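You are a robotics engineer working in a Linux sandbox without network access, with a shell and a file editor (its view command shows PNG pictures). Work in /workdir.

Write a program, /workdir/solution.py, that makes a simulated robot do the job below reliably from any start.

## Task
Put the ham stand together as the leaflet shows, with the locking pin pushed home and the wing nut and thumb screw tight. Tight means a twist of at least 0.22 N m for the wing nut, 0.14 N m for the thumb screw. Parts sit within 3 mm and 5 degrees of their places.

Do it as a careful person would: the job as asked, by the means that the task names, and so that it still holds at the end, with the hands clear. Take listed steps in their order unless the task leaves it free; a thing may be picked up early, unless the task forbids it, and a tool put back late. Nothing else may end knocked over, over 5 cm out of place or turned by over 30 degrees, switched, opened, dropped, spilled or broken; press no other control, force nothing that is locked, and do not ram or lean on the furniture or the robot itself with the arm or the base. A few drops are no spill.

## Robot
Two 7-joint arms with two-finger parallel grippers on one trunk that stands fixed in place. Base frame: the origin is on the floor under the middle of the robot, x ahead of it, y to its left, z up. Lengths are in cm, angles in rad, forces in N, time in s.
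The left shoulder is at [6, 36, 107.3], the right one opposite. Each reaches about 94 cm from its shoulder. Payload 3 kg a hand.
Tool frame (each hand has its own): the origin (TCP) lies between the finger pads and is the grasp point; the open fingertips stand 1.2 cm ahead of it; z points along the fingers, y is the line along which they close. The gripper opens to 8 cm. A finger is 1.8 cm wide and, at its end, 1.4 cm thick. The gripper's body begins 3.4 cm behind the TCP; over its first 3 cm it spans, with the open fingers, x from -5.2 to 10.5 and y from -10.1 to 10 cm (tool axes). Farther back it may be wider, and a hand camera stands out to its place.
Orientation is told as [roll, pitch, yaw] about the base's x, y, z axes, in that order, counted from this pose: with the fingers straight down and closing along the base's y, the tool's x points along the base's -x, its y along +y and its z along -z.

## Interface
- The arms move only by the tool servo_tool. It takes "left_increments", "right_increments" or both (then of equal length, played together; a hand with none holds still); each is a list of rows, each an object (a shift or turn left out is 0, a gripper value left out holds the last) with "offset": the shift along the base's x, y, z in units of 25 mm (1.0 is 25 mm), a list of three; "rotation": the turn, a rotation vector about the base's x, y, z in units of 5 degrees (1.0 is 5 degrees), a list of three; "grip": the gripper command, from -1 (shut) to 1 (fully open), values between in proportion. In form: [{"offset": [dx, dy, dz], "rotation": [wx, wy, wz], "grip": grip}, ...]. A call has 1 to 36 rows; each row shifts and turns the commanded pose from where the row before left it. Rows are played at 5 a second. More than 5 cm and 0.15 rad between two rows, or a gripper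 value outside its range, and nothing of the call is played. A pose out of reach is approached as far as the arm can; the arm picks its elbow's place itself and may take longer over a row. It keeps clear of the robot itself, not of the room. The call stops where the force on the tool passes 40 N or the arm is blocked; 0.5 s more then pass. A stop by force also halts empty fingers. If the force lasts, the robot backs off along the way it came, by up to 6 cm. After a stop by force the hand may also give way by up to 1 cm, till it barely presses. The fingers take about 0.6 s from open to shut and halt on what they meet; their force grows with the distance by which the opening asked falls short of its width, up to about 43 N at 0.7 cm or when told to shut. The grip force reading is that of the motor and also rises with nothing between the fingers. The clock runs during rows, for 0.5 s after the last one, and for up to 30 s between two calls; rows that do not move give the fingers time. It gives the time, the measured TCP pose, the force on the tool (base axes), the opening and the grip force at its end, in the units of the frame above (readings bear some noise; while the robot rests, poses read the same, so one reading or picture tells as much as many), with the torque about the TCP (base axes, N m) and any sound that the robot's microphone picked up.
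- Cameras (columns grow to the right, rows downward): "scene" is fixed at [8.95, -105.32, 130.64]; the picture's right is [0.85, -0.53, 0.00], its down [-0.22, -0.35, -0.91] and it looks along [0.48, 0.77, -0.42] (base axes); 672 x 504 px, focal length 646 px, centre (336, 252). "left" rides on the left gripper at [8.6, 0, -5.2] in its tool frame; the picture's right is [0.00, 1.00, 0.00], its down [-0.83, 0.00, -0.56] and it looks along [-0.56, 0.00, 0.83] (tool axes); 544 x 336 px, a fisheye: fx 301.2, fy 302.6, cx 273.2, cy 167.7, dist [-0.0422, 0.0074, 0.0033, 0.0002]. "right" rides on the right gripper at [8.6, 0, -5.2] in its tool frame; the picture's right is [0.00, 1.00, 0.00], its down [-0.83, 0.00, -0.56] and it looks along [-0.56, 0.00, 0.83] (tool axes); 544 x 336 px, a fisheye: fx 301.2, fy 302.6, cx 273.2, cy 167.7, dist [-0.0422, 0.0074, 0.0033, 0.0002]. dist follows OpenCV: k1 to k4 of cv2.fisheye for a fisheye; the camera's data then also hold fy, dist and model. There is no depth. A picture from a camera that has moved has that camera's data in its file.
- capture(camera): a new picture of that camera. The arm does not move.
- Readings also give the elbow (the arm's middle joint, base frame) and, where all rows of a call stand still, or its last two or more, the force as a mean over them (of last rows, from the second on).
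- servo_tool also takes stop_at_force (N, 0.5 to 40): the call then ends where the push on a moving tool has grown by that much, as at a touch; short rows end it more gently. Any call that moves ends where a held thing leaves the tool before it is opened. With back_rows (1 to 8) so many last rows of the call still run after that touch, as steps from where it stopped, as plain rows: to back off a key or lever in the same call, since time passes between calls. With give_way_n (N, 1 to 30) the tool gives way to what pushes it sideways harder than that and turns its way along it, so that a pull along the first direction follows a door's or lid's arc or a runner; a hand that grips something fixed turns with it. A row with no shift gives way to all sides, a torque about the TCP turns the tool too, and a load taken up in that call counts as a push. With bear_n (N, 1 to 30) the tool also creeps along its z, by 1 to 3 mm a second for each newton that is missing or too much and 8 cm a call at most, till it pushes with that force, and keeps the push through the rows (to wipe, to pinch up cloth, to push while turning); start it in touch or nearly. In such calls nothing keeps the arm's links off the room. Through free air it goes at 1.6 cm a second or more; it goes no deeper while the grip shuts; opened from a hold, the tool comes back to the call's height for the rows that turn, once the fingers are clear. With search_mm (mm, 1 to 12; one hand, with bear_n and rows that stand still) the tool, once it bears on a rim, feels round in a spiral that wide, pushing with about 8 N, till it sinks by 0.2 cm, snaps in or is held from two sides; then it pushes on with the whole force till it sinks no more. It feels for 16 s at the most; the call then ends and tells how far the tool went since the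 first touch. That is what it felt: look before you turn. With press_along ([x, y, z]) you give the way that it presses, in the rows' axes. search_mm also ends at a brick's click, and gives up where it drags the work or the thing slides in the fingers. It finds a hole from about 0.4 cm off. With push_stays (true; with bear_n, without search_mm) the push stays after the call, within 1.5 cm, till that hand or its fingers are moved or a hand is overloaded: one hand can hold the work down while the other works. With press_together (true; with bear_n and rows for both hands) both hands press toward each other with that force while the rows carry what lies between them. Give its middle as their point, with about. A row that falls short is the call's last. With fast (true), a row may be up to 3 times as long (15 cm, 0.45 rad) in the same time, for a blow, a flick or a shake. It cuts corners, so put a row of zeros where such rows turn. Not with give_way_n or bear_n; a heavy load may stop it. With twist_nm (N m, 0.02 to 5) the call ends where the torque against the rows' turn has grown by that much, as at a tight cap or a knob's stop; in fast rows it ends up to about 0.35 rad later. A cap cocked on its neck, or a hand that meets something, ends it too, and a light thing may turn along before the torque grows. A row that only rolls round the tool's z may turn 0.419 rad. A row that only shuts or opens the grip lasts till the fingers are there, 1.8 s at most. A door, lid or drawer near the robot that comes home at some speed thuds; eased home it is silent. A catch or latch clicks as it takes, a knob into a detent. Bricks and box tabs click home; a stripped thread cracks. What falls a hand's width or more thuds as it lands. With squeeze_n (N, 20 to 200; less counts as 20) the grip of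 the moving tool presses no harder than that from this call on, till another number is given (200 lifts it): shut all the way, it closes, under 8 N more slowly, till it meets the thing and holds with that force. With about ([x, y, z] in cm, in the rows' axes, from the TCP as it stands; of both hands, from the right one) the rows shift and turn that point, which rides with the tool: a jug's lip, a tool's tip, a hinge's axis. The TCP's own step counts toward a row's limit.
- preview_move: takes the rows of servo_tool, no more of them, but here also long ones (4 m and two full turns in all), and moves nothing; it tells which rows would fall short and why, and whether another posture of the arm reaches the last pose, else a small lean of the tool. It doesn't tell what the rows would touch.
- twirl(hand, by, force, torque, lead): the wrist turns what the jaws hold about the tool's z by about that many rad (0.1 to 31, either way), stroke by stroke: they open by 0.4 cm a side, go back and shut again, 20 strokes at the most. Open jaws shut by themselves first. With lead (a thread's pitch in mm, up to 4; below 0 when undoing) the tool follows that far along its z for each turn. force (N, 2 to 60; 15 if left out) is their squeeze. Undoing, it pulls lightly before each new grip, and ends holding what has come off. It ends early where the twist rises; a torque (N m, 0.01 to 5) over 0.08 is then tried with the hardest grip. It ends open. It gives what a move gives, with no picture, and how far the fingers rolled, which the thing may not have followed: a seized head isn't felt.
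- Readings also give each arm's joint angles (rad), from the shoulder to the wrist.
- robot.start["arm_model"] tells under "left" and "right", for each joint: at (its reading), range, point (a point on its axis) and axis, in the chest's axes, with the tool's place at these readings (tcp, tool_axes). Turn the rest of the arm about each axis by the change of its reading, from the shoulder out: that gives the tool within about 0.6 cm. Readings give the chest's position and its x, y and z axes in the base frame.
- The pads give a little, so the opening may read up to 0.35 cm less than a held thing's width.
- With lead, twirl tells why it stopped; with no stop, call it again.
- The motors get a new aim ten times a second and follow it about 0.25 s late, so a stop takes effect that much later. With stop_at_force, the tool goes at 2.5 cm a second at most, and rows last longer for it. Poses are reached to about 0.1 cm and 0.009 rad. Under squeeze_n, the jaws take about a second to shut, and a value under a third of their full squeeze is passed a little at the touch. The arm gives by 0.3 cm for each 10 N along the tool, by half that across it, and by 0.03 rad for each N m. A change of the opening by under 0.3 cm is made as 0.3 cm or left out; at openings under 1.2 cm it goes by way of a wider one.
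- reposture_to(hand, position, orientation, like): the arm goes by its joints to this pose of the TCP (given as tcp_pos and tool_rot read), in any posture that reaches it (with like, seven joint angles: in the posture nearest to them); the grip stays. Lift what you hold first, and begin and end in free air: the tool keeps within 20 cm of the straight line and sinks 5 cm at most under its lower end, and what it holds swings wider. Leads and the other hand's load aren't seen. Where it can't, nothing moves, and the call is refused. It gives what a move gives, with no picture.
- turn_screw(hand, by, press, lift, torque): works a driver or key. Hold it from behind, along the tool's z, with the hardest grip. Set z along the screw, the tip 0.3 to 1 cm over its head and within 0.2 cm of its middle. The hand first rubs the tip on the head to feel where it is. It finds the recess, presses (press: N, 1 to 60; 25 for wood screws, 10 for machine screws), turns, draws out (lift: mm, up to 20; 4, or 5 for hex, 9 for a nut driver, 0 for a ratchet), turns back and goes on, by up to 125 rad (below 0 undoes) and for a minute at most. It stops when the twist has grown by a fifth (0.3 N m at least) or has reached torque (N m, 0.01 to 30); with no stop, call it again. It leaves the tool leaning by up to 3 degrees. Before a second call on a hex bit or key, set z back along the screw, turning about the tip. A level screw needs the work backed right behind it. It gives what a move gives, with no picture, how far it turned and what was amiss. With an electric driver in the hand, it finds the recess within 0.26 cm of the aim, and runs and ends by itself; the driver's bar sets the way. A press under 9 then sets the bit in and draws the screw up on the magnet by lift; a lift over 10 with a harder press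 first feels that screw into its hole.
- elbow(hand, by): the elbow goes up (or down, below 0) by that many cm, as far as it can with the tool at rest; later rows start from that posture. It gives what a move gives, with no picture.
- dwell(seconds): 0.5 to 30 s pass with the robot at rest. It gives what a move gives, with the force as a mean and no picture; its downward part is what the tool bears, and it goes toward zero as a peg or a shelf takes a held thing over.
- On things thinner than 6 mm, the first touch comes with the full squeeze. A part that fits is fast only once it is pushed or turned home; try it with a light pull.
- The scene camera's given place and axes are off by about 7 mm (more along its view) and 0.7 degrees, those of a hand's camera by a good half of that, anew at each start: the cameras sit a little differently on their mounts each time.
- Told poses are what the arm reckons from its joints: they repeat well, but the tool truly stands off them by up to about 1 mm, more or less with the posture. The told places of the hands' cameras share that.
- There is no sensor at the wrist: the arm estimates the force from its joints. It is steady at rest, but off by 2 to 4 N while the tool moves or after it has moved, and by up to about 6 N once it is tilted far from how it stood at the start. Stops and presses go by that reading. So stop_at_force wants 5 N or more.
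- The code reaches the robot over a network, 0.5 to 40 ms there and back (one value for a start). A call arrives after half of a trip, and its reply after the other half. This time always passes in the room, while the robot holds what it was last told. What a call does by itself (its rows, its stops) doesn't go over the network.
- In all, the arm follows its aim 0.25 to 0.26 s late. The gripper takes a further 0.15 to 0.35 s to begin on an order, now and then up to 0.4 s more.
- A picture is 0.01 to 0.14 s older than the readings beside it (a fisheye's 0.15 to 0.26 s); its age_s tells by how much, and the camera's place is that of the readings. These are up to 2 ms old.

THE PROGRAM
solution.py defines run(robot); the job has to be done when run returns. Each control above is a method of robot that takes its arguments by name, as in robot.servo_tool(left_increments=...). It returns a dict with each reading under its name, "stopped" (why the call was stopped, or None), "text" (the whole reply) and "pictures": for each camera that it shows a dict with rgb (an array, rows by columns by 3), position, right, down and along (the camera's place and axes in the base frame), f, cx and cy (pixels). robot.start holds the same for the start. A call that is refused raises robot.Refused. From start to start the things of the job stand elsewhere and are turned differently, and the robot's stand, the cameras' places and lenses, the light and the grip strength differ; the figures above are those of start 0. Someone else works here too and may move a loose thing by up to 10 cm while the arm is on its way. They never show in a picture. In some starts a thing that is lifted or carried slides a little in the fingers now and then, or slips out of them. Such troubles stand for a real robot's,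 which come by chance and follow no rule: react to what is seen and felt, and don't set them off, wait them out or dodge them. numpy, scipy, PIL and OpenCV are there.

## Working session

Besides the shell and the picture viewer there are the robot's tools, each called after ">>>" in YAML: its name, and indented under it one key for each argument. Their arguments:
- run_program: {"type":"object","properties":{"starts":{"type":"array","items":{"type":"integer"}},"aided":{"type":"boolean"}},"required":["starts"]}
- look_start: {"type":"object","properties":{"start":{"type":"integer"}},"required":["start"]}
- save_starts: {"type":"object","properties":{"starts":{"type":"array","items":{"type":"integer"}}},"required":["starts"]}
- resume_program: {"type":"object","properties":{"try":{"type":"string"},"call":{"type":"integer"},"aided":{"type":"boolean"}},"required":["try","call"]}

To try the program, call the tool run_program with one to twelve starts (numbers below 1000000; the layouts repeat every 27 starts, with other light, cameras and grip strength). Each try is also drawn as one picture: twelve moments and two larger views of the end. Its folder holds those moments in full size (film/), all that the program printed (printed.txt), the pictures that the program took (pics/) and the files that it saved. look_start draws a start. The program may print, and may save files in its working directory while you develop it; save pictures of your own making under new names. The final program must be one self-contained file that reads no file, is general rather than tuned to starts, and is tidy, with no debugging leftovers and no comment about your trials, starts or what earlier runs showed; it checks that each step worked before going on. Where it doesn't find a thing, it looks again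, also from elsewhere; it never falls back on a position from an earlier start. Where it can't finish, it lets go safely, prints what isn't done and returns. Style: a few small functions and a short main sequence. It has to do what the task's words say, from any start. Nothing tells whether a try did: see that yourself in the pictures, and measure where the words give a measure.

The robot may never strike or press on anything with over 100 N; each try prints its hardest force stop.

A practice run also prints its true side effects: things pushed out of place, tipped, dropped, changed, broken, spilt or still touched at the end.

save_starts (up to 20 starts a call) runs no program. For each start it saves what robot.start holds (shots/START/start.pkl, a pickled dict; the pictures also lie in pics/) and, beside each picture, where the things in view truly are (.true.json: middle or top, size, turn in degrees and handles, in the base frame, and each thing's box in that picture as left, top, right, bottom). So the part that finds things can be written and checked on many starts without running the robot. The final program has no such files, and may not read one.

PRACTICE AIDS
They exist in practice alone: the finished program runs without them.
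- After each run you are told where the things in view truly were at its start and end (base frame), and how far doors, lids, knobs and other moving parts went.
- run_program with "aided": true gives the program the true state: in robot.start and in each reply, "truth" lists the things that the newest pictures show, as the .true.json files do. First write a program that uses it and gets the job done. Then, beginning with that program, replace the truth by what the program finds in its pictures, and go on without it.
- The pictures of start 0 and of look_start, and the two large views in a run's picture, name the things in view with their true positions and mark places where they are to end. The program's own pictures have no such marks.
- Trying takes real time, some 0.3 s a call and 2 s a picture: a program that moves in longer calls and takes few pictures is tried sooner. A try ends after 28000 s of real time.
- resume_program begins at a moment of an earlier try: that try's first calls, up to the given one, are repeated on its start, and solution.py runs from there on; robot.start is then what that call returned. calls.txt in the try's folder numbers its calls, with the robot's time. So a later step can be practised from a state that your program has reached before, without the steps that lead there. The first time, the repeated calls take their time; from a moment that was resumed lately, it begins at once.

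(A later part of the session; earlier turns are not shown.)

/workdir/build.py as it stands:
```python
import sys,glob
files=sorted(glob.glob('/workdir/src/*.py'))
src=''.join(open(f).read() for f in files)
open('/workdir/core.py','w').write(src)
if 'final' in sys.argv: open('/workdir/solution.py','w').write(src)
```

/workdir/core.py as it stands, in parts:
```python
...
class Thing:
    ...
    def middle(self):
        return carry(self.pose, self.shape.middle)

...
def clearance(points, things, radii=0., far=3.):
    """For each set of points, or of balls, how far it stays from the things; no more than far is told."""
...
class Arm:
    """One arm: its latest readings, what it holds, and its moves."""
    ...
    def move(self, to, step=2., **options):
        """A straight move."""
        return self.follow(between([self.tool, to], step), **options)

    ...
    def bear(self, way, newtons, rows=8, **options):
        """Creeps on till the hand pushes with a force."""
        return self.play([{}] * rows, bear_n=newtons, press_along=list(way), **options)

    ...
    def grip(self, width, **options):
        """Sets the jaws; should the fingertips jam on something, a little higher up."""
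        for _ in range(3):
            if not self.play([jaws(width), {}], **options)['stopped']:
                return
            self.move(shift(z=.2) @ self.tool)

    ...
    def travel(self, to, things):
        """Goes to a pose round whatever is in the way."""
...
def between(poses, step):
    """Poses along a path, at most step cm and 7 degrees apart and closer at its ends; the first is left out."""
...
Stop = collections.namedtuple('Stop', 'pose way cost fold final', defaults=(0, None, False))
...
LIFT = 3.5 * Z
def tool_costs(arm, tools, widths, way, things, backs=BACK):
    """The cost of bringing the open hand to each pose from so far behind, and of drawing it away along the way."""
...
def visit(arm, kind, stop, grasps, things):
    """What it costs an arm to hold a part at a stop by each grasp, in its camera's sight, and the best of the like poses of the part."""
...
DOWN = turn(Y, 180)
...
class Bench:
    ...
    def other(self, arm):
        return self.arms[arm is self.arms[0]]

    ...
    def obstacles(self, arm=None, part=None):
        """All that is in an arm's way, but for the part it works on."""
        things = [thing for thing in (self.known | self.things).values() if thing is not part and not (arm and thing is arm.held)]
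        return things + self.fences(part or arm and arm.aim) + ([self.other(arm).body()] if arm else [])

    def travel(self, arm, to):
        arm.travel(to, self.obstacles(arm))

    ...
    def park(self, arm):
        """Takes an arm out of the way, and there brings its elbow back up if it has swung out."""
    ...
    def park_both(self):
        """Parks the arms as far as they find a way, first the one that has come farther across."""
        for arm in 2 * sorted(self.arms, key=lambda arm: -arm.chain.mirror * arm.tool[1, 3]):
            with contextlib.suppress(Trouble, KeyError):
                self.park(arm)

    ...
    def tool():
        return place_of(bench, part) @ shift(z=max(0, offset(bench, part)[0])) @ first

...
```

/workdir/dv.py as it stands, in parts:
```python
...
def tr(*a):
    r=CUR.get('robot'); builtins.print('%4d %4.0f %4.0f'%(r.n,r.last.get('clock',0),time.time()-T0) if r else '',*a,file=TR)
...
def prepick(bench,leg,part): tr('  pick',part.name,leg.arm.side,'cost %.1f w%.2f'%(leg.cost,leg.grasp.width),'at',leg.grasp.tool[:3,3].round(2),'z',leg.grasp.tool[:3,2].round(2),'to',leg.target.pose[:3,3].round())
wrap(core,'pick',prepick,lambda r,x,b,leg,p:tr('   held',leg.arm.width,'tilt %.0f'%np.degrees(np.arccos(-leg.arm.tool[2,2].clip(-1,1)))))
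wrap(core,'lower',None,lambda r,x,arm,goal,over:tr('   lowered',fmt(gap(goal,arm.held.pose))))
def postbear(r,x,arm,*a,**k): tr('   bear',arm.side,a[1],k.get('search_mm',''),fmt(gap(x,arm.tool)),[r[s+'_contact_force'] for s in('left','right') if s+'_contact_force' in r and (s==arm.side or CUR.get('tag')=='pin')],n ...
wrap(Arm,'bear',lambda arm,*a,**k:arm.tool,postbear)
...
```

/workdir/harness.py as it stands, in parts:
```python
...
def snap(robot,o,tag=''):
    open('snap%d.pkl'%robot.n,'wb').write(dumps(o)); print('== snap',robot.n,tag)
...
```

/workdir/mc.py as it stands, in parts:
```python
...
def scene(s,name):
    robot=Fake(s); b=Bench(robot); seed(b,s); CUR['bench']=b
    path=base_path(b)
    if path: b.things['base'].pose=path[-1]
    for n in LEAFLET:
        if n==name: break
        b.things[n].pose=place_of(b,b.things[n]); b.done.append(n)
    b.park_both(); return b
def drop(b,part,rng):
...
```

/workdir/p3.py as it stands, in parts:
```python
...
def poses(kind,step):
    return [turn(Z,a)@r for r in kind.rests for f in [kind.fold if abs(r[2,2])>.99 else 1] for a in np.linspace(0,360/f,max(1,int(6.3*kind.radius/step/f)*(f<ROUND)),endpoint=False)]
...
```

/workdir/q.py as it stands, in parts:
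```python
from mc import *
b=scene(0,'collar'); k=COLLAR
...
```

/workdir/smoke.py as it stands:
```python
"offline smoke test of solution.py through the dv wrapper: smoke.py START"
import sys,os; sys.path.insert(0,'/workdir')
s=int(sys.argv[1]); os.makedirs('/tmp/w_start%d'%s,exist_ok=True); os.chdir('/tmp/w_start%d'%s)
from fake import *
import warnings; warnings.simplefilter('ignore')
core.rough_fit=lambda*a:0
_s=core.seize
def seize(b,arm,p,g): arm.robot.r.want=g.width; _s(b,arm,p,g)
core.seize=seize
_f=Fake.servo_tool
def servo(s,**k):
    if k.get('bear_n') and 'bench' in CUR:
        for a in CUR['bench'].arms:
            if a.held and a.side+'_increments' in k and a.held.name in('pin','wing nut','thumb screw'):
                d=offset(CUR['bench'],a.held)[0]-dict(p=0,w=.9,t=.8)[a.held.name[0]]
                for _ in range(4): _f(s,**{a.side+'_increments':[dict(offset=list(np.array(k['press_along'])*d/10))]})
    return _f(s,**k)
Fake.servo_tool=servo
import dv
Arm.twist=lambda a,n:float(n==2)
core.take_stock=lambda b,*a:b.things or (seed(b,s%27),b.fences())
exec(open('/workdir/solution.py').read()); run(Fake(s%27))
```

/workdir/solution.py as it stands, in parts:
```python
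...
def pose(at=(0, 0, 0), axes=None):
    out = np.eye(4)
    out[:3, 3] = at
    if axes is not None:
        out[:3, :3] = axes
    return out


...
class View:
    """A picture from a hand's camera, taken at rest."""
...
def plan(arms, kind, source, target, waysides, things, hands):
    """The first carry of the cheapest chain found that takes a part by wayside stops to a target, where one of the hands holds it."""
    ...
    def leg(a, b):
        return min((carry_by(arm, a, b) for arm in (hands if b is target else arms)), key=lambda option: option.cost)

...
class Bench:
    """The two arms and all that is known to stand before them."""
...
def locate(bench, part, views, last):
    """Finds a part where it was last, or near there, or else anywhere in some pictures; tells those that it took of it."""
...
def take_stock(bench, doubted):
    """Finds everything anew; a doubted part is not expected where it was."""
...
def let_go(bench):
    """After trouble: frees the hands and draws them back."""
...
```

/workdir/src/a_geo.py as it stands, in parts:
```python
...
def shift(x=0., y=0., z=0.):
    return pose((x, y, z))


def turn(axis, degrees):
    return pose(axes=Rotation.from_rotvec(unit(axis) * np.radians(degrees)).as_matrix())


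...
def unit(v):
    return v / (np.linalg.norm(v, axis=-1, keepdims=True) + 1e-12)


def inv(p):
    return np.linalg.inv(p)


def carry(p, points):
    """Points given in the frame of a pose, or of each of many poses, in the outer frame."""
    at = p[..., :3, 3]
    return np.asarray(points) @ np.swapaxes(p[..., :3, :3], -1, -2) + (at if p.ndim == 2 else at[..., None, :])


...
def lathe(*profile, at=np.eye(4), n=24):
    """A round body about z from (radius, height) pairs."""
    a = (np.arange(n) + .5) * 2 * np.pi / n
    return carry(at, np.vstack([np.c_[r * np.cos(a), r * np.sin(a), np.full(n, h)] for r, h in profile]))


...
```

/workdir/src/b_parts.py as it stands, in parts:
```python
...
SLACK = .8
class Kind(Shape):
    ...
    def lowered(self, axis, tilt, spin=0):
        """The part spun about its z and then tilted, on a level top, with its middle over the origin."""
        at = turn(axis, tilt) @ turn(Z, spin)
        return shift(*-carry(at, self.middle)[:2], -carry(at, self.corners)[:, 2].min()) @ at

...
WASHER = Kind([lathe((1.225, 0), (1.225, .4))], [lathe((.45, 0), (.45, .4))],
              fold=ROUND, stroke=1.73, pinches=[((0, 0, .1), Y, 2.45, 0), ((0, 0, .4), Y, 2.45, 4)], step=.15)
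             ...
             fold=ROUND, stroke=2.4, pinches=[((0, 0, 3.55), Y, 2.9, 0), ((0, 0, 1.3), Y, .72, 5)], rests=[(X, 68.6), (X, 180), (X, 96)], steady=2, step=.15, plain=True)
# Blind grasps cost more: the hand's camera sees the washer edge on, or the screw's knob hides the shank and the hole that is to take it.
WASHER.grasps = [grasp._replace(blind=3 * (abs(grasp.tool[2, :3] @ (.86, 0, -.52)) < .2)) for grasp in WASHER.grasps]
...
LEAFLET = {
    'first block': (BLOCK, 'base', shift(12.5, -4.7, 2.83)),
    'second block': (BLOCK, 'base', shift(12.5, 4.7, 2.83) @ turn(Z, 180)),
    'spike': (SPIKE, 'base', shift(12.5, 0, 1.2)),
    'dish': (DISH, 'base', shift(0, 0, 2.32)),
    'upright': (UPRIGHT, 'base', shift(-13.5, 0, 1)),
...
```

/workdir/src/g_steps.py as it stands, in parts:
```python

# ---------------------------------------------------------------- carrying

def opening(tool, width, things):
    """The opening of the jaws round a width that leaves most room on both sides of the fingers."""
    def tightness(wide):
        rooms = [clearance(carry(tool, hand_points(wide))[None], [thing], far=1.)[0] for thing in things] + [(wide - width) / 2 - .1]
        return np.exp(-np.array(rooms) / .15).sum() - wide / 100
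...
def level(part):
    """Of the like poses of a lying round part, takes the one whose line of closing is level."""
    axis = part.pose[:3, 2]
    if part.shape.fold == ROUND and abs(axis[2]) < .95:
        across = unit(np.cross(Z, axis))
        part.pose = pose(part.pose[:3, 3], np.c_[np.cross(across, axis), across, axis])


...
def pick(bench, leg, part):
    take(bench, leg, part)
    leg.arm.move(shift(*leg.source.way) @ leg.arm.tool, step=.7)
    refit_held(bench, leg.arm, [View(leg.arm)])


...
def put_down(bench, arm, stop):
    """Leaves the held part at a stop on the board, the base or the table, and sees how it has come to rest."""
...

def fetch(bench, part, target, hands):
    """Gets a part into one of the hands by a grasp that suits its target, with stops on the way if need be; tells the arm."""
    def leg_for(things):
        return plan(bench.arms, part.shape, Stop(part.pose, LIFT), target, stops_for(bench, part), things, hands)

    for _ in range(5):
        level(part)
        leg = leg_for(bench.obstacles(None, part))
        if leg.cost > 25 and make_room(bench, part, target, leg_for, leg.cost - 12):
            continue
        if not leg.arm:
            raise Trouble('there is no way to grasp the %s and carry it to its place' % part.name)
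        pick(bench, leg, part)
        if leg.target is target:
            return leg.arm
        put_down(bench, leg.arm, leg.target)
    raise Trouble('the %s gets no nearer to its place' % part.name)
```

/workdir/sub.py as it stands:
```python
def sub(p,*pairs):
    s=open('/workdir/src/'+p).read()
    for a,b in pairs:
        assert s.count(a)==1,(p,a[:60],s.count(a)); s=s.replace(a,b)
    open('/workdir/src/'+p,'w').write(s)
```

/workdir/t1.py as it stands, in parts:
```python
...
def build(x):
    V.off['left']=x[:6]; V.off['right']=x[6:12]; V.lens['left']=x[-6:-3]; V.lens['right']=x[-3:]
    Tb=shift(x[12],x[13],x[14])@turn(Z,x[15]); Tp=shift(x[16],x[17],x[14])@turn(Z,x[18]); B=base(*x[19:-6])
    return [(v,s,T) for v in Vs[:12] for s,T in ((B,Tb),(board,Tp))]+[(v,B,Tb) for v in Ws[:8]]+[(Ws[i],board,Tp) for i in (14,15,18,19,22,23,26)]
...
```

```bash
cd /workdir; export OMP_NUM_THREADS=1; cat > p.py <<'E'
from sub import sub
sub('b_parts.py',
('''# Blind grasps cost more''','''WASHER.leans = [WASHER.lowered(X, tilt) for tilt in (0, 35, 55, 75, 90)]
# Blind grasps cost more'''))
sub('g_steps.py',
('''def fetch(bench, part, target, hands):''','''def drag(bench, things, strokes, newtons):
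    """Draws the shut fingertips, bearing down, along the first stroke that has room: a spot and a way.  Tells whether one has."""
    tips = np.array([turn(Z, yaw) @ turn(Y, tilt) @ DOWN @ shift(.7 * np.sign(tilt), 0, -1.25)
                     for yaw in range(0, 360, 20) for tilt in range(-45, 46, 15)])
    for spot, way in strokes:
        tools = shift(*spot + .2 * Z) @ tips
        costs = np.array([np.max([tool_costs(arm, shift(*share * way) @ tools, -SLACK, LIFT, things) for share in np.linspace(0, 1, 4)], 0)
                          for arm in bench.arms])
        if costs.min() < 30:
            side, best = np.unravel_index(costs.argmin(), costs.shape)
            arm = bench.arms[side]
            bench.park(bench.other(arm))
            arm.grip(0)
            bench.travel(arm, shift(*LIFT) @ tools[best])
            arm.move(tools[best], step=.5, stop_at_force=8)
            arm.bear(-Z, newtons)
            arm.follow(between([arm.tool, shift(*way) @ arm.tool], .4), bear_n=newtons, press_along=list(-Z))
            arm.move(shift(*LIFT) @ arm.tool, step=.7)
            return True
    return False


def dislodge(bench, part):
    """Drags a part that the jaws cannot take to a less crowded spot, rather not over an edge; tells whether it could."""
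    def cost(way):
        under = clearance((low + way - .4 * Z)[None], things)[0]
        crowd = np.mean(clearance((room + low + way)[:, None], things) < 0)
        return 60 * crowd + 3 * (under > 0) + np.linalg.norm(way) / 4 + 2 * dice.random()

    things, dice = bench.obstacles(None, part), np.random.default_rng(next(bench.rounds))
    points = carry(part.pose, part.shape.skin)
    low, top = np.r_[part.middle[:2], points[:, 2].min()][None], points[points[:, 2] > points[:, 2].max() - .15].mean(0)
    reach = part.shape.radius + 2.5
    room = np.vstack([lathe((r, z), n=16) for r, z in ((reach / 2, .5), (reach, .5), (reach, 2), (4, 6), (7, 10), (7, 20))])
    ways = [length * turn(Z, yaw)[:3, 0] for yaw in range(0, 360, 15) for length in (3, 5, 8, 11)]
    least = min(0, clearance(points[None] + .3 * Z, things)[0]) - .1
    ways = [way for way in ways if clearance(points + .3 * Z + np.linspace(0, way, 20)[:, None], things).min() > least
            and carry(inv(bench.first[0]), top + way)[1] > min(-12, carry(inv(bench.first[0]), top)[1])]
    return drag(bench, things, [(top, way) for way in sorted(ways, key=cost)[:30]], 6)


def fetch(bench, part, target, hands):'''))
E
python p.py; python build.py; sed -n '/^def lathe/,/^$/p' src/a_geo.py; cat > mc2.py <<'E'
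"offline: do drags make dropped parts graspable?  mc2.py PARTS LAYOUTS"
from mc import *
_d=core.drag; _f=Arm.follow
def follow(arm,poses,**k):
    if k.get('bear_n'): CUR['way']=(poses[-1]-arm.tool)[:3,3]; CUR['tilt']=np.degrees(np.arccos(-arm.tool[2,2].clip(-1,1)))
    return _f(arm,poses,**k)
Arm.follow=follow
def ok(b,part):
    level(part); return min(visit(arm,part.shape,Stop(part.pose,LIFT),part.shape.grasps,b.obstacles(None,part))[0].min() for arm in b.arms)<30
def fall(b,part):
    others=[t for t in b.things.values() if t is not part]; P=carry(part.pose,part.shape.skin); c=np.r_[part.middle[:2],P[:,2].min()]
    d=0
    while c[2]-d>80.05 and clearance((c-(d+.1)*Z)[None,None],others)[0]>0: d+=.05
    for _ in range(30):
        if clearance((P-(d-.1)*Z)[None],others)[0]>0: break
        P=P+.1*unit(CUR['way']); part.pose=shift(*.1*unit(CUR['way']))@part.pose
    part.pose=shift(z=-d)@part.pose; return d
for name in [n for n in LEAFLET if n[:3] in sys.argv[1]]:
    out=[];t0=time.time()
    for s in map(int,sys.argv[2:]):
        b=scene(s,name); part=b.things[name]; home=part.pose; rng=np.random.default_rng(s)
        for i in range(15):
            part.pose=home; part.pose,h=drop(b,part,rng)
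            if ok(b,part): continue
            t='%d/%d h%.0f%s'%(s,i,h,carry(inv(b.first[0]),part.middle)[:2].round().astype(int))
            for k in range(3):
                try:
                    if not dislodge(b,part): t+=' NONE'; break
                except Trouble as e: t+=' '+str(e)[-14:]; break
                part.pose=shift(*CUR['way'])@part.pose; d=fall(b,part); t+=' >%s t%.0f%s'%((b.first[0][:3,:3].T@CUR['way'])[:2].round().astype(int),CUR['tilt'],'v'*bool(d>.6))
                if ok(b,part): t+=' ok'; break
            out.append(re.sub(r'\[ +','[',t)); b.park_both()
    print(name,'%.0fs'%(time.time()-t0),sum(o.endswith('ok') for o in out),'of',len(out),' | '.join(out),flush=True)
E
sed -i 's/^from mc import \*/from mc import *\nimport re/' mc2.py
(timeout 550 python mc2.py was 0 2 3 19 > /tmp/o1.txt 2>&1 & timeout 550 python mc2.py win,thu 0 2 3 19 > /tmp/o2.txt 2>&1; wait); cat /tmp/o1.txt /tmp/o2.txt | tr -s ' ' | cut -c1-1500
```

```text
def lathe(*profile, at=np.eye(4), n=24):
    """A round body about z from (radius, height) pairs."""
    a = (np.arange(n) + .5) * 2 * np.pi / n
    return carry(at, np.vstack([np.c_[r * np.cos(a), r * np.sin(a), np.full(n, h)] for r, h in profile]))

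washer 107s 16 of 25 0/0 h0[19 -11] >[0 3] t30 >[0 -3] t30 >[0 3] t30 | 0/1 h0[20 -9] NONE | 0/2 h0[19 -5] >[0 -5] t15 >[0 3] t15 >[0 -5] t15 | 0/4 h3[24 -8] >[-2 -2] t45 ok | 0/5 h3[33 -2] NONE | 0/6 h3[26 2] >[-3 2] t45 >[-3 -1] t30 ok | 0/7 h3[22 -3] >[-1 5] t30 ok | 0/9 h0[19 -4] >[0 -5] t15 >[1 -3] t30 >[-1 3] t30 | 0/11 h0[19 -5] >[0 -5] t15 >[0 3] t15 >[0 -5] t15 | 0/12 h3[22 -5] >[0 -5] t30 ok | 0/14 h3[22 -7] >[-1 -3] t30 ok | 2/4 h2[35 -9] >[3 1] t0 ok | 2/5 h3[29 -7] >[3 -1] t15 ok | 2/8 h3[45 -6] >[-1 3] t30 >[-3 2] t45 >[-5 -1] t30 ok | 2/9 h2[41 -7] >[-2 -3] t15 ok | 2/13 h3[40 -15] >[-3 0] t15 ok | 3/2 h3[23 -4] >[-3 0] t45 ok | 3/3 h1[11 -5] >[-2 2] t15 ok | 19/1 h3[21 -7] >[0 5] t30 >[3 1] t30 >[-3 -1] t30 | 19/3 h1[10 -5] >[-1 3] t15 ok | 19/7 h1[13 -7] >[2 -4] t30 ok | 19/9 h3[28 -4] NONE | 19/12 h0[19 -11] NONE | 19/13 h3[25 -4] >[-5 1] t45 ok | 19/14 h3[21 -6] >[-1 3] t30 ok
wing nut 75s 9 of 13 0/7 h1[17 -1] >[-8 2] t15 ok | 0/11 h3[21 2] >[-3 2] t30v >[5 1] t30 NONE | 2/2 h3[48 -14] >[-5 0] t45 >[-3 0] t30 >[-1 5] t15 ok | 2/5 h2[41 -10] >[-3 2] t15 ok | 2/9 h3[31 -12] >[3 0] t0 ok | 2/13 h2[40 -8] >[3 1] t45 >[-2 2] t45 ok | 2/14 h3[23 -10] >[-4 3] t0 ok | 3/1 h3[21 3] NONE | 3/3 h0[19 -10] >[3 -1] t0 ok | 3/10 h1[16 -7] >[-2 -3] t0 ok | 19/0 h3[26 -15] NONE | 19/4 h0[21 1] >[4 4] t45 >[-3 -1] t45 >[3 1] t45 | 19/9 h1[6 0] >[3 -1] t0 ok
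thumb screw 58s 9 of 13 0/0 h3[21 -4] >[-8 0] t45 ok | 0/2 h3[30 3] >[3 1] t45 >[3 -1] t45 >[3 1] t45 ok | 0/6 h3[33 0] >[1 3] t45 ok | 0/8 h0[23 6] >[1 3] t45 >[3 0] t45 >[5 0] t45 | 3/2 h3[23 -4] >[-8 2] t45 ok | 3/6 h3[30 -5] >[3 -1] t30 ok | 3/11 h1[16 5] >[0 5] t30 >[-4 -4] t30 ok | 3/12 h3[31 1] NONE | 19/2 h3[21 -6] >[0 3] t45 >[-3 2] t30v >[6 6] t45 | 19/8 h3[34 -3] >[5 1] t45 ok | 19/9 h3[24 -4] >[-2 2] t30 ok | 19/11 h3[31 -14] >[8 2] t30 ok | 19/13 h3[29 -4] NONE
```

```bash
cd /workdir; export OMP_NUM_THREADS=1; cat > p.py <<'E'
from sub import sub
sub('g_steps.py',
('''    tips = np.array([turn(Z, yaw) @ turn(Y, tilt) @ DOWN @ shift(.7 * np.sign(tilt), 0, -1.25)
                     for yaw in range(0, 360, 20) for tilt in range(-45, 46, 15)])
''',''),
('''shift(*spot + .2 * Z) @ tips''','''shift(*spot + .2 * Z) @ TIPS'''),
('''# ---------------------------------------------------------------- carrying
''','''# ---------------------------------------------------------------- carrying

# Tool poses with the lowest edge of the shut fingertips at the origin.
TIPS = np.array([turn(Z, yaw) @ turn(Y, tilt) @ DOWN @ shift(.7 * np.sign(tilt), 0, -1.25) for yaw in range(0, 360, 20) for tilt in range(-60, 61, 15)])

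'''))
E
python p.py; python build.py; cat > sol_drag.py <<'E'
import sys; sys.path.insert(0,'/workdir')
from dv import *
ALL=core.TIPS
def tilts(lo,hi): t=np.degrees(np.arccos(-ALL[:,2,2].clip(-1,1))); core.TIPS=ALL[(t>lo-1)&(t<hi+1)]
def truth(w): return [(t['centre'],t['yaw'],t.get('tilt')) for t in CUR['robot'].truth.values() if w in t['name']]
_f=Arm.follow
def follow(arm,poses,**k):
    a=arm.tool; r=_f(arm,poses,**k)
    if k.get('bear_n'): CUR['way']=(poses[-1]-a)[:3,3]; tr('DRAG way',CUR['way'].round(1),'went',(arm.tool-a)[:3,3].round(2),'from z %.2f'%a[2,3],'tilt %.0f'%np.degrees(np.arccos(-arm.tool[2,2].clip(-1,1))),CUR['robot'].last[arm.side+'_contact_force'],r)
    return r
Arm.follow=follow
def after(b,p,w,before):
    try: locate(b,p,[],[shift(*CUR['way'])@p.pose])
    except Trouble as e: tr('Trouble',e)
    tr('RESULT',p.name,before,'->',truth(w),'fit',p.middle.round(1),'tilt %.0f'%np.degrees(np.arccos(p.pose[2,2].clip(-1,1))))
def test(b,name,w,lo,hi,way=None):
    p=b.things[name]; tilts(lo,hi); before=truth(w); CUR['tag']=name
    try:
        if way is None: ok=dislodge(b,p)
        else:
            P=carry(p.pose,p.shape.skin); ok=drag(b,b.obstacles(None,p),[(P[P[:,2]>P[:,2].max()-.15].mean(0),way)],6)
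        if ok: after(b,p,w,before)
        else: tr('RESULT',name,'no stroke')
    except Trouble as e: tr('Trouble',e); let_go(b)
@go
def run(robot):
    b=Bench(robot); take_stock(b,None); B=b.things['board']; W=b.things['washer']
    test(b,'wing nut','wing',0,0); test(b,'wing nut','wing',45,45)
    test(b,'thumb screw','thumb',30,45)
    stop=Stop(B.pose@shift(8,-1.5,1.4),LIFT)
    for x,y in ((10,0),(9,3),(8,5),(10,-3)):
        stop=Stop(B.pose@shift(x,y,1.4),LIFT); leg=plan(b.arms,WASHER,Stop(W.pose,LIFT),stop,[],b.obstacles(None,W),b.arms)
        if leg.arm: break
    pick(b,leg,W); put_down(b,leg.arm,stop); View(leg.arm)
    here=lambda:carry(inv(B.pose),W.middle)
    to=lambda x,y:B.pose[:3,:3]@np.array([x-here()[0],y-here()[1],0])
    test(b,'washer','washer',0,0,to(11,6))
    test(b,'washer','washer',45,45,to(15.8,6.6))
    test(b,'washer','washer',15,30,to(17.9,6.6))
    snap(robot,b,'lean')
    level(W); tr('grasp',[visit(a,WASHER,Stop(W.pose,LIFT),WASHER.grasps,b.obstacles(None,W))[0].min() for a in b.arms])
    tilts(0,30); before=truth('board'),truth('washer')
    ok=drag(b,b.obstacles(),[(carry(B.pose,(x,y,1.5)),-3*B.pose[:3,0]) for y in (0,-1.5,1.5) for x in range(-12,14,3)],20)
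    b.park_both(); take_stock(b,'washer'); W=b.things['washer']; tr('RESULT board',ok,before,truth('board'),truth('washer'),'fit',W.middle.round(1),W.pose[2,2])
    test(b,'collar','collar',0,30)
    b.park_both()
E
cp sol_drag.py solution.py; python smoke.py 10 2>&1 | tail -5; grep "DRAG\|RESULT\|Trouble\|grasp" /tmp/w_start10/trace.txt | cut -c1-170
```

```text
  File "/workdir/smoke.py", line 17, in servo
    return _f(s,**k)
TypeError: Arm.follow() missing 1 required positional argument: 'poses'

0 clock 0 real 0
```

```bash
cd /workdir; export OMP_NUM_THREADS=1; sed -i 's/\b_f\b/_fo/g' sol_drag.py; cp sol_drag.py solution.py; timeout 500 python smoke.py 10 2>&1 | tail -5; grep "DRAG\|RESULT\|Trouble\|grasp" /tmp/w_start10/trace.txt | cut -c1-170
```

```text
    if arm.swung > 1:
       ^^^^^^^^^
AttributeError: 'NoneType' object has no attribute 'swung'

105 clock 0 real 83
  79    0   66 DRAG way [ 0.8 -2.9  0. ] went [ 0.78 -2.9  -0.  ] from z 86.26 tilt 0 [0.0, 0.0, 0.0] None
  89    0   73 RESULT wing nut [] -> [] fit [68.2 37.4 83.5] tilt 119
  94    0   73 DRAG way [ 2.9 -0.8  0. ] went [ 2.9  -0.78  0.  ] from z 86.39 tilt 45 [0.0, 0.0, 0.0] None
 104    0   79 RESULT wing nut [] -> [] fit [71.1 36.6 83.5] tilt 119
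 104    0   82 RESULT thumb screw no stroke
```

```bash
cd /workdir; export OMP_NUM_THREADS=1
cat > q.py <<'E'
from mc import *
for s in (8,0):
    b=scene(s,'first block'); B=b.things['board']; W=b.things['washer']
    print(s,{k:carry(inv(B.pose),t.middle)[:2].round().tolist() for k,t in b.things.items() if k in('wing nut','thumb screw','collar','dish','upright')})
    for x,y in ((10,0),(9,3),(8,5),(10,-3),(0,-8),(9,-1),(0,5)):
        stop=Stop(B.pose@shift(x,y,1.4),LIFT); leg=plan(b.arms,WASHER,Stop(W.pose,LIFT),stop,[],b.obstacles(None,W),b.arms); print((x,y),round(leg.cost,1),end=' ')
    print()
E
python q.py
```

```text
8 {'thumb screw': [29.0, -11.0], 'wing nut': [3.0, 5.0], 'collar': [-4.0, 1.0], 'upright': [-6.0, 10.0], 'dish': [-11.0, -8.0]}
(10, 0) 12.0 (9, 3) inf (8, 5) inf (10, -3) 12.4 (0, -8) 12.0 (9, -1) 12.0 (0, 5) inf 
0 {'thumb screw': [14.0, -4.0], 'wing nut': [7.0, 5.0], 'collar': [-4.0, 1.0], 'upright': [-10.0, 9.0], 'dish': [-11.0, -8.0]}
(10, 0) 12.2 (9, 3) inf (8, 5) inf (10, -3) 12.4 (0, -8) 12.5 (9, -1) 12.2 (0, 5) inf 
```

```bash
cd /workdir && ls && cat solution.py | head -80 && wc -l src/*.py
```

```text
__pycache__
build.py
cam.py
core.py
dev.py
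devv.py
dv.py
exp.py
fake.py
harness.py
keep
lay.py
leaning.pkl
mc.py
mc2.py
mfit.py
mfit2.py
off0.pkl
off1.pkl
p.py
p1.py
p2.py
p3.py
p4.py
p5.py
p6.py
p7.py
pf.py
pics
pl.py
pv.py
pw.py
q.py
runs
shots
smoke.py
sol_dev.py
sol_drag.py
sol_pin.py
solution.py
src
start0
sub.py
t1.py
t10.py
t11.py
t12.py
t13.py
t14.py
t15.py
t2.py
t3.py
t4.py
t5.py
t6.py
t7.py
t8.py
t9.py
tab.py
th.py
tt.py
tv.py
v1.py
v2.py
v3.py
w1.py
why.py
why2.py
x1.py
x10.py
x11.py
x12.py
x13.py
x14.py
x15.py
x16.py
x17.py
x18.py
x19.py
x2.py
x20.py
x21.py
x22.py
x23.py
x24.py
x25.py
x3.py
x4.py
x5.py
x6.py
x7.py
x8.py
x9.py
import sys; sys.path.insert(0,'/workdir')
from dv import *
ALL=core.TIPS
def tilts(lo,hi): t=np.degrees(np.arccos(-ALL[:,2,2].clip(-1,1))); core.TIPS=ALL[(t>lo-1)&(t<hi+1)]
def truth(w): return [(t['centre'],t['yaw'],t.get('tilt')) for t in CUR['robot'].truth.values() if w in t['name']]
_fo=Arm.follow
def follow(arm,poses,**k):
    a=arm.tool; r=_fo(arm,poses,**k)
    if k.get('bear_n'): CUR['way']=(poses[-1]-a)[:3,3]; tr('DRAG way',CUR['way'].round(1),'went',(arm.tool-a)[:3,3].round(2),'from z %.2f'%a[2,3],'tilt %.0f'%np.degrees(np.arccos(-arm.tool[2,2].clip(-1,1))),CUR['robot'].last[arm.side+'_contact_force'],r)
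    return r
Arm.follow=follow
def after(b,p,w,before):
    try: locate(b,p,[],[shift(*CUR['way'])@p.pose])
    except Trouble as e: tr('Trouble',e)
    tr('RESULT',p.name,before,'->',truth(w),'fit',p.middle.round(1),'tilt %.0f'%np.degrees(np.arccos(p.pose[2,2].clip(-1,1))))
def test(b,name,w,lo,hi,way=None):
    p=b.things[name]; tilts(lo,hi); before=truth(w); CUR['tag']=name
    try:
        if way is None: ok=dislodge(b,p)
        else:
            P=carry(p.pose,p.shape.skin); ok=drag(b,b.obstacles(None,p),[(P[P[:,2]>P[:,2].max()-.15].mean(0),way)],6)
        if ok: after(b,p,w,before)
        else: tr('RESULT',name,'no stroke')
    except Trouble as e: tr('Trouble',e); let_go(b)
@go
def run(robot):
    b=Bench(robot); take_stock(b,None); B=b.things['board']; W=b.things['washer']
    test(b,'wing nut','wing',0,0); test(b,'wing nut','wing',45,45)
    test(b,'thumb screw','thumb',30,45)
    stop=Stop(B.pose@shift(8,-1.5,1.4),LIFT)
    for x,y in ((10,0),(9,3),(8,5),(10,-3)):
        stop=Stop(B.pose@shift(x,y,1.4),LIFT); leg=plan(b.arms,WASHER,Stop(W.pose,LIFT),stop,[],b.obstacles(None,W),b.arms)
        if leg.arm: break
    pick(b,leg,W); put_down(b,leg.arm,stop); View(leg.arm)
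    here=lambda:carry(inv(B.pose),W.middle)
    to=lambda x,y:B.pose[:3,:3]@np.array([x-here()[0],y-here()[1],0])
    test(b,'washer','washer',0,0,to(11,6))
    test(b,'washer','washer',45,45,to(15.8,6.6))
    test(b,'washer','washer',15,30,to(17.9,6.6))
    snap(robot,b,'lean')
    level(W); tr('grasp',[visit(a,WASHER,Stop(W.pose,LIFT),WASHER.grasps,b.obstacles(None,W))[0].min() for a in b.arms])
    tilts(0,30); before=truth('board'),truth('washer')
    ok=drag(b,b.obstacles(),[(carry(B.pose,(x,y,1.5)),-3*B.pose[:3,0]) for y in (0,-1.5,1.5) for x in range(-12,14,3)],20)
    b.park_both(); take_stock(b,'washer'); W=b.things['washer']; tr('RESULT board',ok,before,truth('board'),truth('washer'),'fit',W.middle.round(1),W.pose[2,2])
    test(b,'collar','collar',0,30)
    b.park_both()
  185 src/a_geo.py
  151 src/b_parts.py
  283 src/c_arm.py
  212 src/d_see.py
  110 src/e_plan.py
  303 src/f_bench.py
  233 src/g_steps.py
  383 src/h_job.py
 1860 total
ctx13: run 038 = first final (keep/final_v1.py), unaided 203 FAIL (screw on floor), 212/207/211 ok. sol_dev.py = dev wrapper.
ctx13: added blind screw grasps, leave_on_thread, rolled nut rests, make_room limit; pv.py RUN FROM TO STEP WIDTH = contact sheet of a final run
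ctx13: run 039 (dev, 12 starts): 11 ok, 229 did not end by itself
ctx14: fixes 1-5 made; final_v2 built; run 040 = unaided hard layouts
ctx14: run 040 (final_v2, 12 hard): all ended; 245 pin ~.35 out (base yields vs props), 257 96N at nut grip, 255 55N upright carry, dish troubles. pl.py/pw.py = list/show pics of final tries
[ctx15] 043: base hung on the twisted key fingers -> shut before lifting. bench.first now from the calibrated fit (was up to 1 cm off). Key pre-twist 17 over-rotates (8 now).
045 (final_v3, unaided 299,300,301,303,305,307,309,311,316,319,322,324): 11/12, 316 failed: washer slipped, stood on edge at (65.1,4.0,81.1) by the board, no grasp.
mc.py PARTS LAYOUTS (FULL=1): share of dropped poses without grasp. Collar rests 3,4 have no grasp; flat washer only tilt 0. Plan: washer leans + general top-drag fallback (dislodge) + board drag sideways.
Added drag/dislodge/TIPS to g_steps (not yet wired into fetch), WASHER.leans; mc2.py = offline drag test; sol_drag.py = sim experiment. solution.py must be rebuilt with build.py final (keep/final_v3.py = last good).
```

```bash
cd /workdir && diff -r keep/src_v3 src; cat build.py; cat dv.py
```

```text
diff -r keep/src_v3/b_parts.py src/b_parts.py
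115a116
> WASHER.leans = [WASHER.lowered(X, tilt) for tilt in (0, 35, 55, 75, 90)]
diff -r keep/src_v3/g_steps.py src/g_steps.py
4a5,8
> # Tool poses with the lowest edge of the shut fingertips at the origin.
> TIPS = np.array([turn(Z, yaw) @ turn(Y, tilt) @ DOWN @ shift(.7 * np.sign(tilt), 0, -1.25) for yaw in range(0, 360, 20) for tilt in range(-60, 61, 15)])
> 
> 
171a176,214
> 
> 
> def drag(bench, things, strokes, newtons):
>     """Draws the shut fingertips, bearing down, along the first stroke that has room: a spot and a way.  Tells whether one has."""
>     for spot, way in strokes:
>         tools = shift(*spot + .2 * Z) @ TIPS
>         costs = np.array([np.max([tool_costs(arm, shift(*share * way) @ tools, -SLACK, LIFT, things) for share in np.linspace(0, 1, 4)], 0)
>                           for arm in bench.arms])
>         if costs.min() < 30:
>             side, best = np.unravel_index(costs.argmin(), costs.shape)
>             arm = bench.arms[side]
>             bench.park(bench.other(arm))
>             arm.grip(0)
>             bench.travel(arm, shift(*LIFT) @ tools[best])
>             arm.move(tools[best], step=.5, stop_at_force=8)
>             arm.bear(-Z, newtons)
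>             arm.follow(between([arm.tool, shift(*way) @ arm.tool], .4), bear_n=newtons, press_along=list(-Z))
>             arm.move(shift(*LIFT) @ arm.tool, step=.7)
>             return True
>     return False
> 
> 
> def dislodge(bench, part):
>     """Drags a part that the jaws cannot take to a less crowded spot, rather not over an edge; tells whether it could."""
>     def cost(way):
>         under = clearance((low + way - .4 * Z)[None], things)[0]
>         crowd = np.mean(clearance((room + low + way)[:, None], things) < 0)
>         return 60 * crowd + 3 * (under > 0) + np.linalg.norm(way) / 4 + 2 * dice.random()
> 
>     things, dice = bench.obstacles(None, part), np.random.default_rng(next(bench.rounds))
>     points = carry(part.pose, part.shape.skin)
>     low, top = np.r_[part.middle[:2], points[:, 2].min()][None], points[points[:, 2] > points[:, 2].max() - .15].mean(0)
>     reach = part.shape.radius + 2.5
>     room = np.vstack([lathe((r, z), n=16) for r, z in ((reach / 2, .5), (reach, .5), (reach, 2), (4, 6), (7, 10), (7, 20))])
>     ways = [length * turn(Z, yaw)[:3, 0] for yaw in range(0, 360, 15) for length in (3, 5, 8, 11)]
>     least = min(0, clearance(points[None] + .3 * Z, things)[0]) - .1
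>     ways = [way for way in ways if clearance(points + .3 * Z + np.linspace(0, way, 20)[:, None], things).min() > least
>             and carry(inv(bench.first[0]), top + way)[1] > min(-12, carry(inv(bench.first[0]), top)[1])]
>     return drag(bench, things, [(top, way) for way in sorted(ways, key=cost)[:30]], 6)
import sys,glob
files=sorted(glob.glob('/workdir/src/*.py'))
src=''.join(open(f).read() for f in files)
open('/workdir/core.py','w').write(src)
if 'final' in sys.argv: open('/workdir/solution.py','w').write(src)
"dev only: runs core.run with a trace file, snapshots and a picture log"
from harness import *
import harness,builtins
TR=open('trace.txt','w',buffering=1); T0=time.time()
def tr(*a):
    r=CUR.get('robot'); builtins.print('%4d %4.0f %4.0f'%(r.n,r.last.get('clock',0),time.time()-T0) if r else '',*a,file=TR)
harness.print=tr
def both(*a): tr(*a); builtins.print(CUR['robot'].n,*a)
core.print=both
def wrap(o,name,pre=None,post=None):
    f=getattr(o,name)
    def g(*a,**k):
        x=pre(*a,**k) if pre else None
        r=f(*a,**k)
        if post: post(r,x,*a,**k)
        return r
    setattr(o,name,g)
def terr(t):
    c=[np.array(x['centre']) for x in CUR['robot'].last.get('truth') or [] if NAMES.get(x['name']) and NAMES[x['name']] in t.name]
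    return str(min((t.middle-x for x in c),key=np.linalg.norm).round(1)) if c else ''
def fmt(g): return '%s %s'%(g[:3].round(2),np.degrees(g[3:]).round(1))
def postm(r,x,bench,loose,views,*a):
    if sys._getframe(2).f_code.co_name not in('guesses','confirm') and not(sys._getframe(2).f_code.co_name in('inspect','slide_base') and (any(t.shape is NUT for t in loose) or len(loose)==1) and r[0]<.42):
        for t,sc,b in zip(loose,r,x): tr('    fit@%s v%d %s %.2f d%s e%s'%(sys._getframe(2).f_code.co_name,len(LOG)-1,t.name,sc,fmt(gap(b@shift(*t.shape.middle),t.pose@shift(*t.shape.middle))),terr(t)))
wrap(Bench,'measure',lambda b,loose,*a,**k:[t.pose for t in loose],postm)
wrap(Bench,'__init__',lambda b,r:CUR.update(bench=b))
def prepick(bench,leg,part): tr('  pick',part.name,leg.arm.side,'cost %.1f w%.2f'%(leg.cost,leg.grasp.width),'at',leg.grasp.tool[:3,3].round(2),'z',leg.grasp.tool[:3,2].round(2),'to',leg.target.pose[:3,3].round())
wrap(core,'pick',prepick,lambda r,x,b,leg,p:tr('   held',leg.arm.width,'tilt %.0f'%np.degrees(np.arccos(-leg.arm.tool[2,2].clip(-1,1)))))
wrap(core,'lower',None,lambda r,x,arm,goal,over:tr('   lowered',fmt(gap(goal,arm.held.pose))))
def postbear(r,x,arm,*a,**k): tr('   bear',arm.side,a[1],k.get('search_mm',''),fmt(gap(x,arm.tool)),[r[s+'_contact_force'] for s in('left','right') if s+'_contact_force' in r and (s==arm.side or CUR.get('tag')=='pin')],np.round(offset(CUR['bench'],arm.held),2) if arm.held else '')
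wrap(Arm,'bear',lambda arm,*a,**k:arm.tool,postbear)
wrap(Arm,'twist',None,lambda r,x,arm,n:n>1 and tr('   twist',n,round(r,2),arm.width,tyaw(CUR['tag'][:4])))
def tyaw(w): return [(t['yaw'],t['centre'][2]) for t in CUR['robot'].last.get('truth') or [] if w in t['name']]
wrap(Arm,'roll',lambda arm,*a,**k:arm.tool,lambda r,x,arm,deg,*a,**k:deg>0 and tr('   stroke %.0f of %d w%.2f'%(apart(x,arm.tool)[1],deg,arm.width),CUR['robot'].last[arm.side+'_contact_force'],CUR['robot'].last[arm.side+'_wrist_torque'][2],tyaw('wing')))
wrap(core,'wring',lambda arm,t:tr('   wring',arm.side,'tilt %.0f heading %.0f'%(np.degrees(np.arccos(-arm.tool[2,2].clip(-1,1))),heading(arm.tool)+90),tyaw(CUR['tag'][:4])),lambda r,x,arm,t:tr('   wrung',r,tyaw(CUR['tag'][:4])))
wrap(Arm,'grip',None,lambda r,x,arm,w,**k:w==0 and tr('   shut',arm.side,arm.width,CUR['robot'].last[arm.side+'_finger_force'],CUR['robot'].last[arm.side+'_contact_force']))
wrap(core,'inspect',None,lambda r,x,b,arm,p,*a,**k:tr('   inspected',np.round(offset(b,p),2)))
wrap(core,'take_stock',lambda *a:tr('stock',a[1:]),lambda r,x,b,*a:snap(CUR['robot'],b,'stock'))
wrap(core,'scrutinize',None,lambda r,x,b,p,*a:tr('   close',p.name,round(r[0],2),r[1][:3,3].round(1)))
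wrap(core,'calibrate',None,lambda r,x,b,v:tr('   cal',r.round(2),' '.join(t.name[:3]+terr(t) for t in b.things.values())))
wrap(core,'let_go',lambda b:(tr('   at',' '.join('%s:%d'%(f.name,f.lineno) for f in traceback.extract_tb(sys.exc_info()[2]) if f.name!='g')),[tr('   arm',a.side,a.tool[:3,3].round(1),a.tool[:3,2].round(2),CUR['robot'].last[a.side+'_joint angles']) for a in b.arms],snap(CUR['robot'],b,'trouble')))
def preinstall(b,name): CUR.update(tag=name); tr('INSTALL',name)
def postinstall(r,x,b,name): snap(CUR['robot'],b,name)
wrap(core,'install',preinstall,postinstall)
wrap(Arm,'travel',lambda arm,to,th:CUR.get('tag')=='pin' and tr('   travel',arm.side,to[:3,3].round(1),to[:3,2].round(2),to[:3,0].round(2)))
def restore(robot,run,n):
    "the stock of an earlier try of the same start"
    b=unsnap(robot,run,n); robot.n=0; CUR['bench']=b; b.known=dict(b.things)
    for a in b.arms: a.note(robot.start)
    return b
def go(f):
    def run(robot):
        CUR['robot']=robot=Robot(robot); CUR['tag']='none'
        try: f(robot)
        except Exception: both(traceback.format_exc()[-900:])
        finally: pickle.dump(LOG,open('log.pkl','wb')); both('clock %.0f real %.0f'%(robot.last.get('clock',0),time.time()-T0))
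    return run
```

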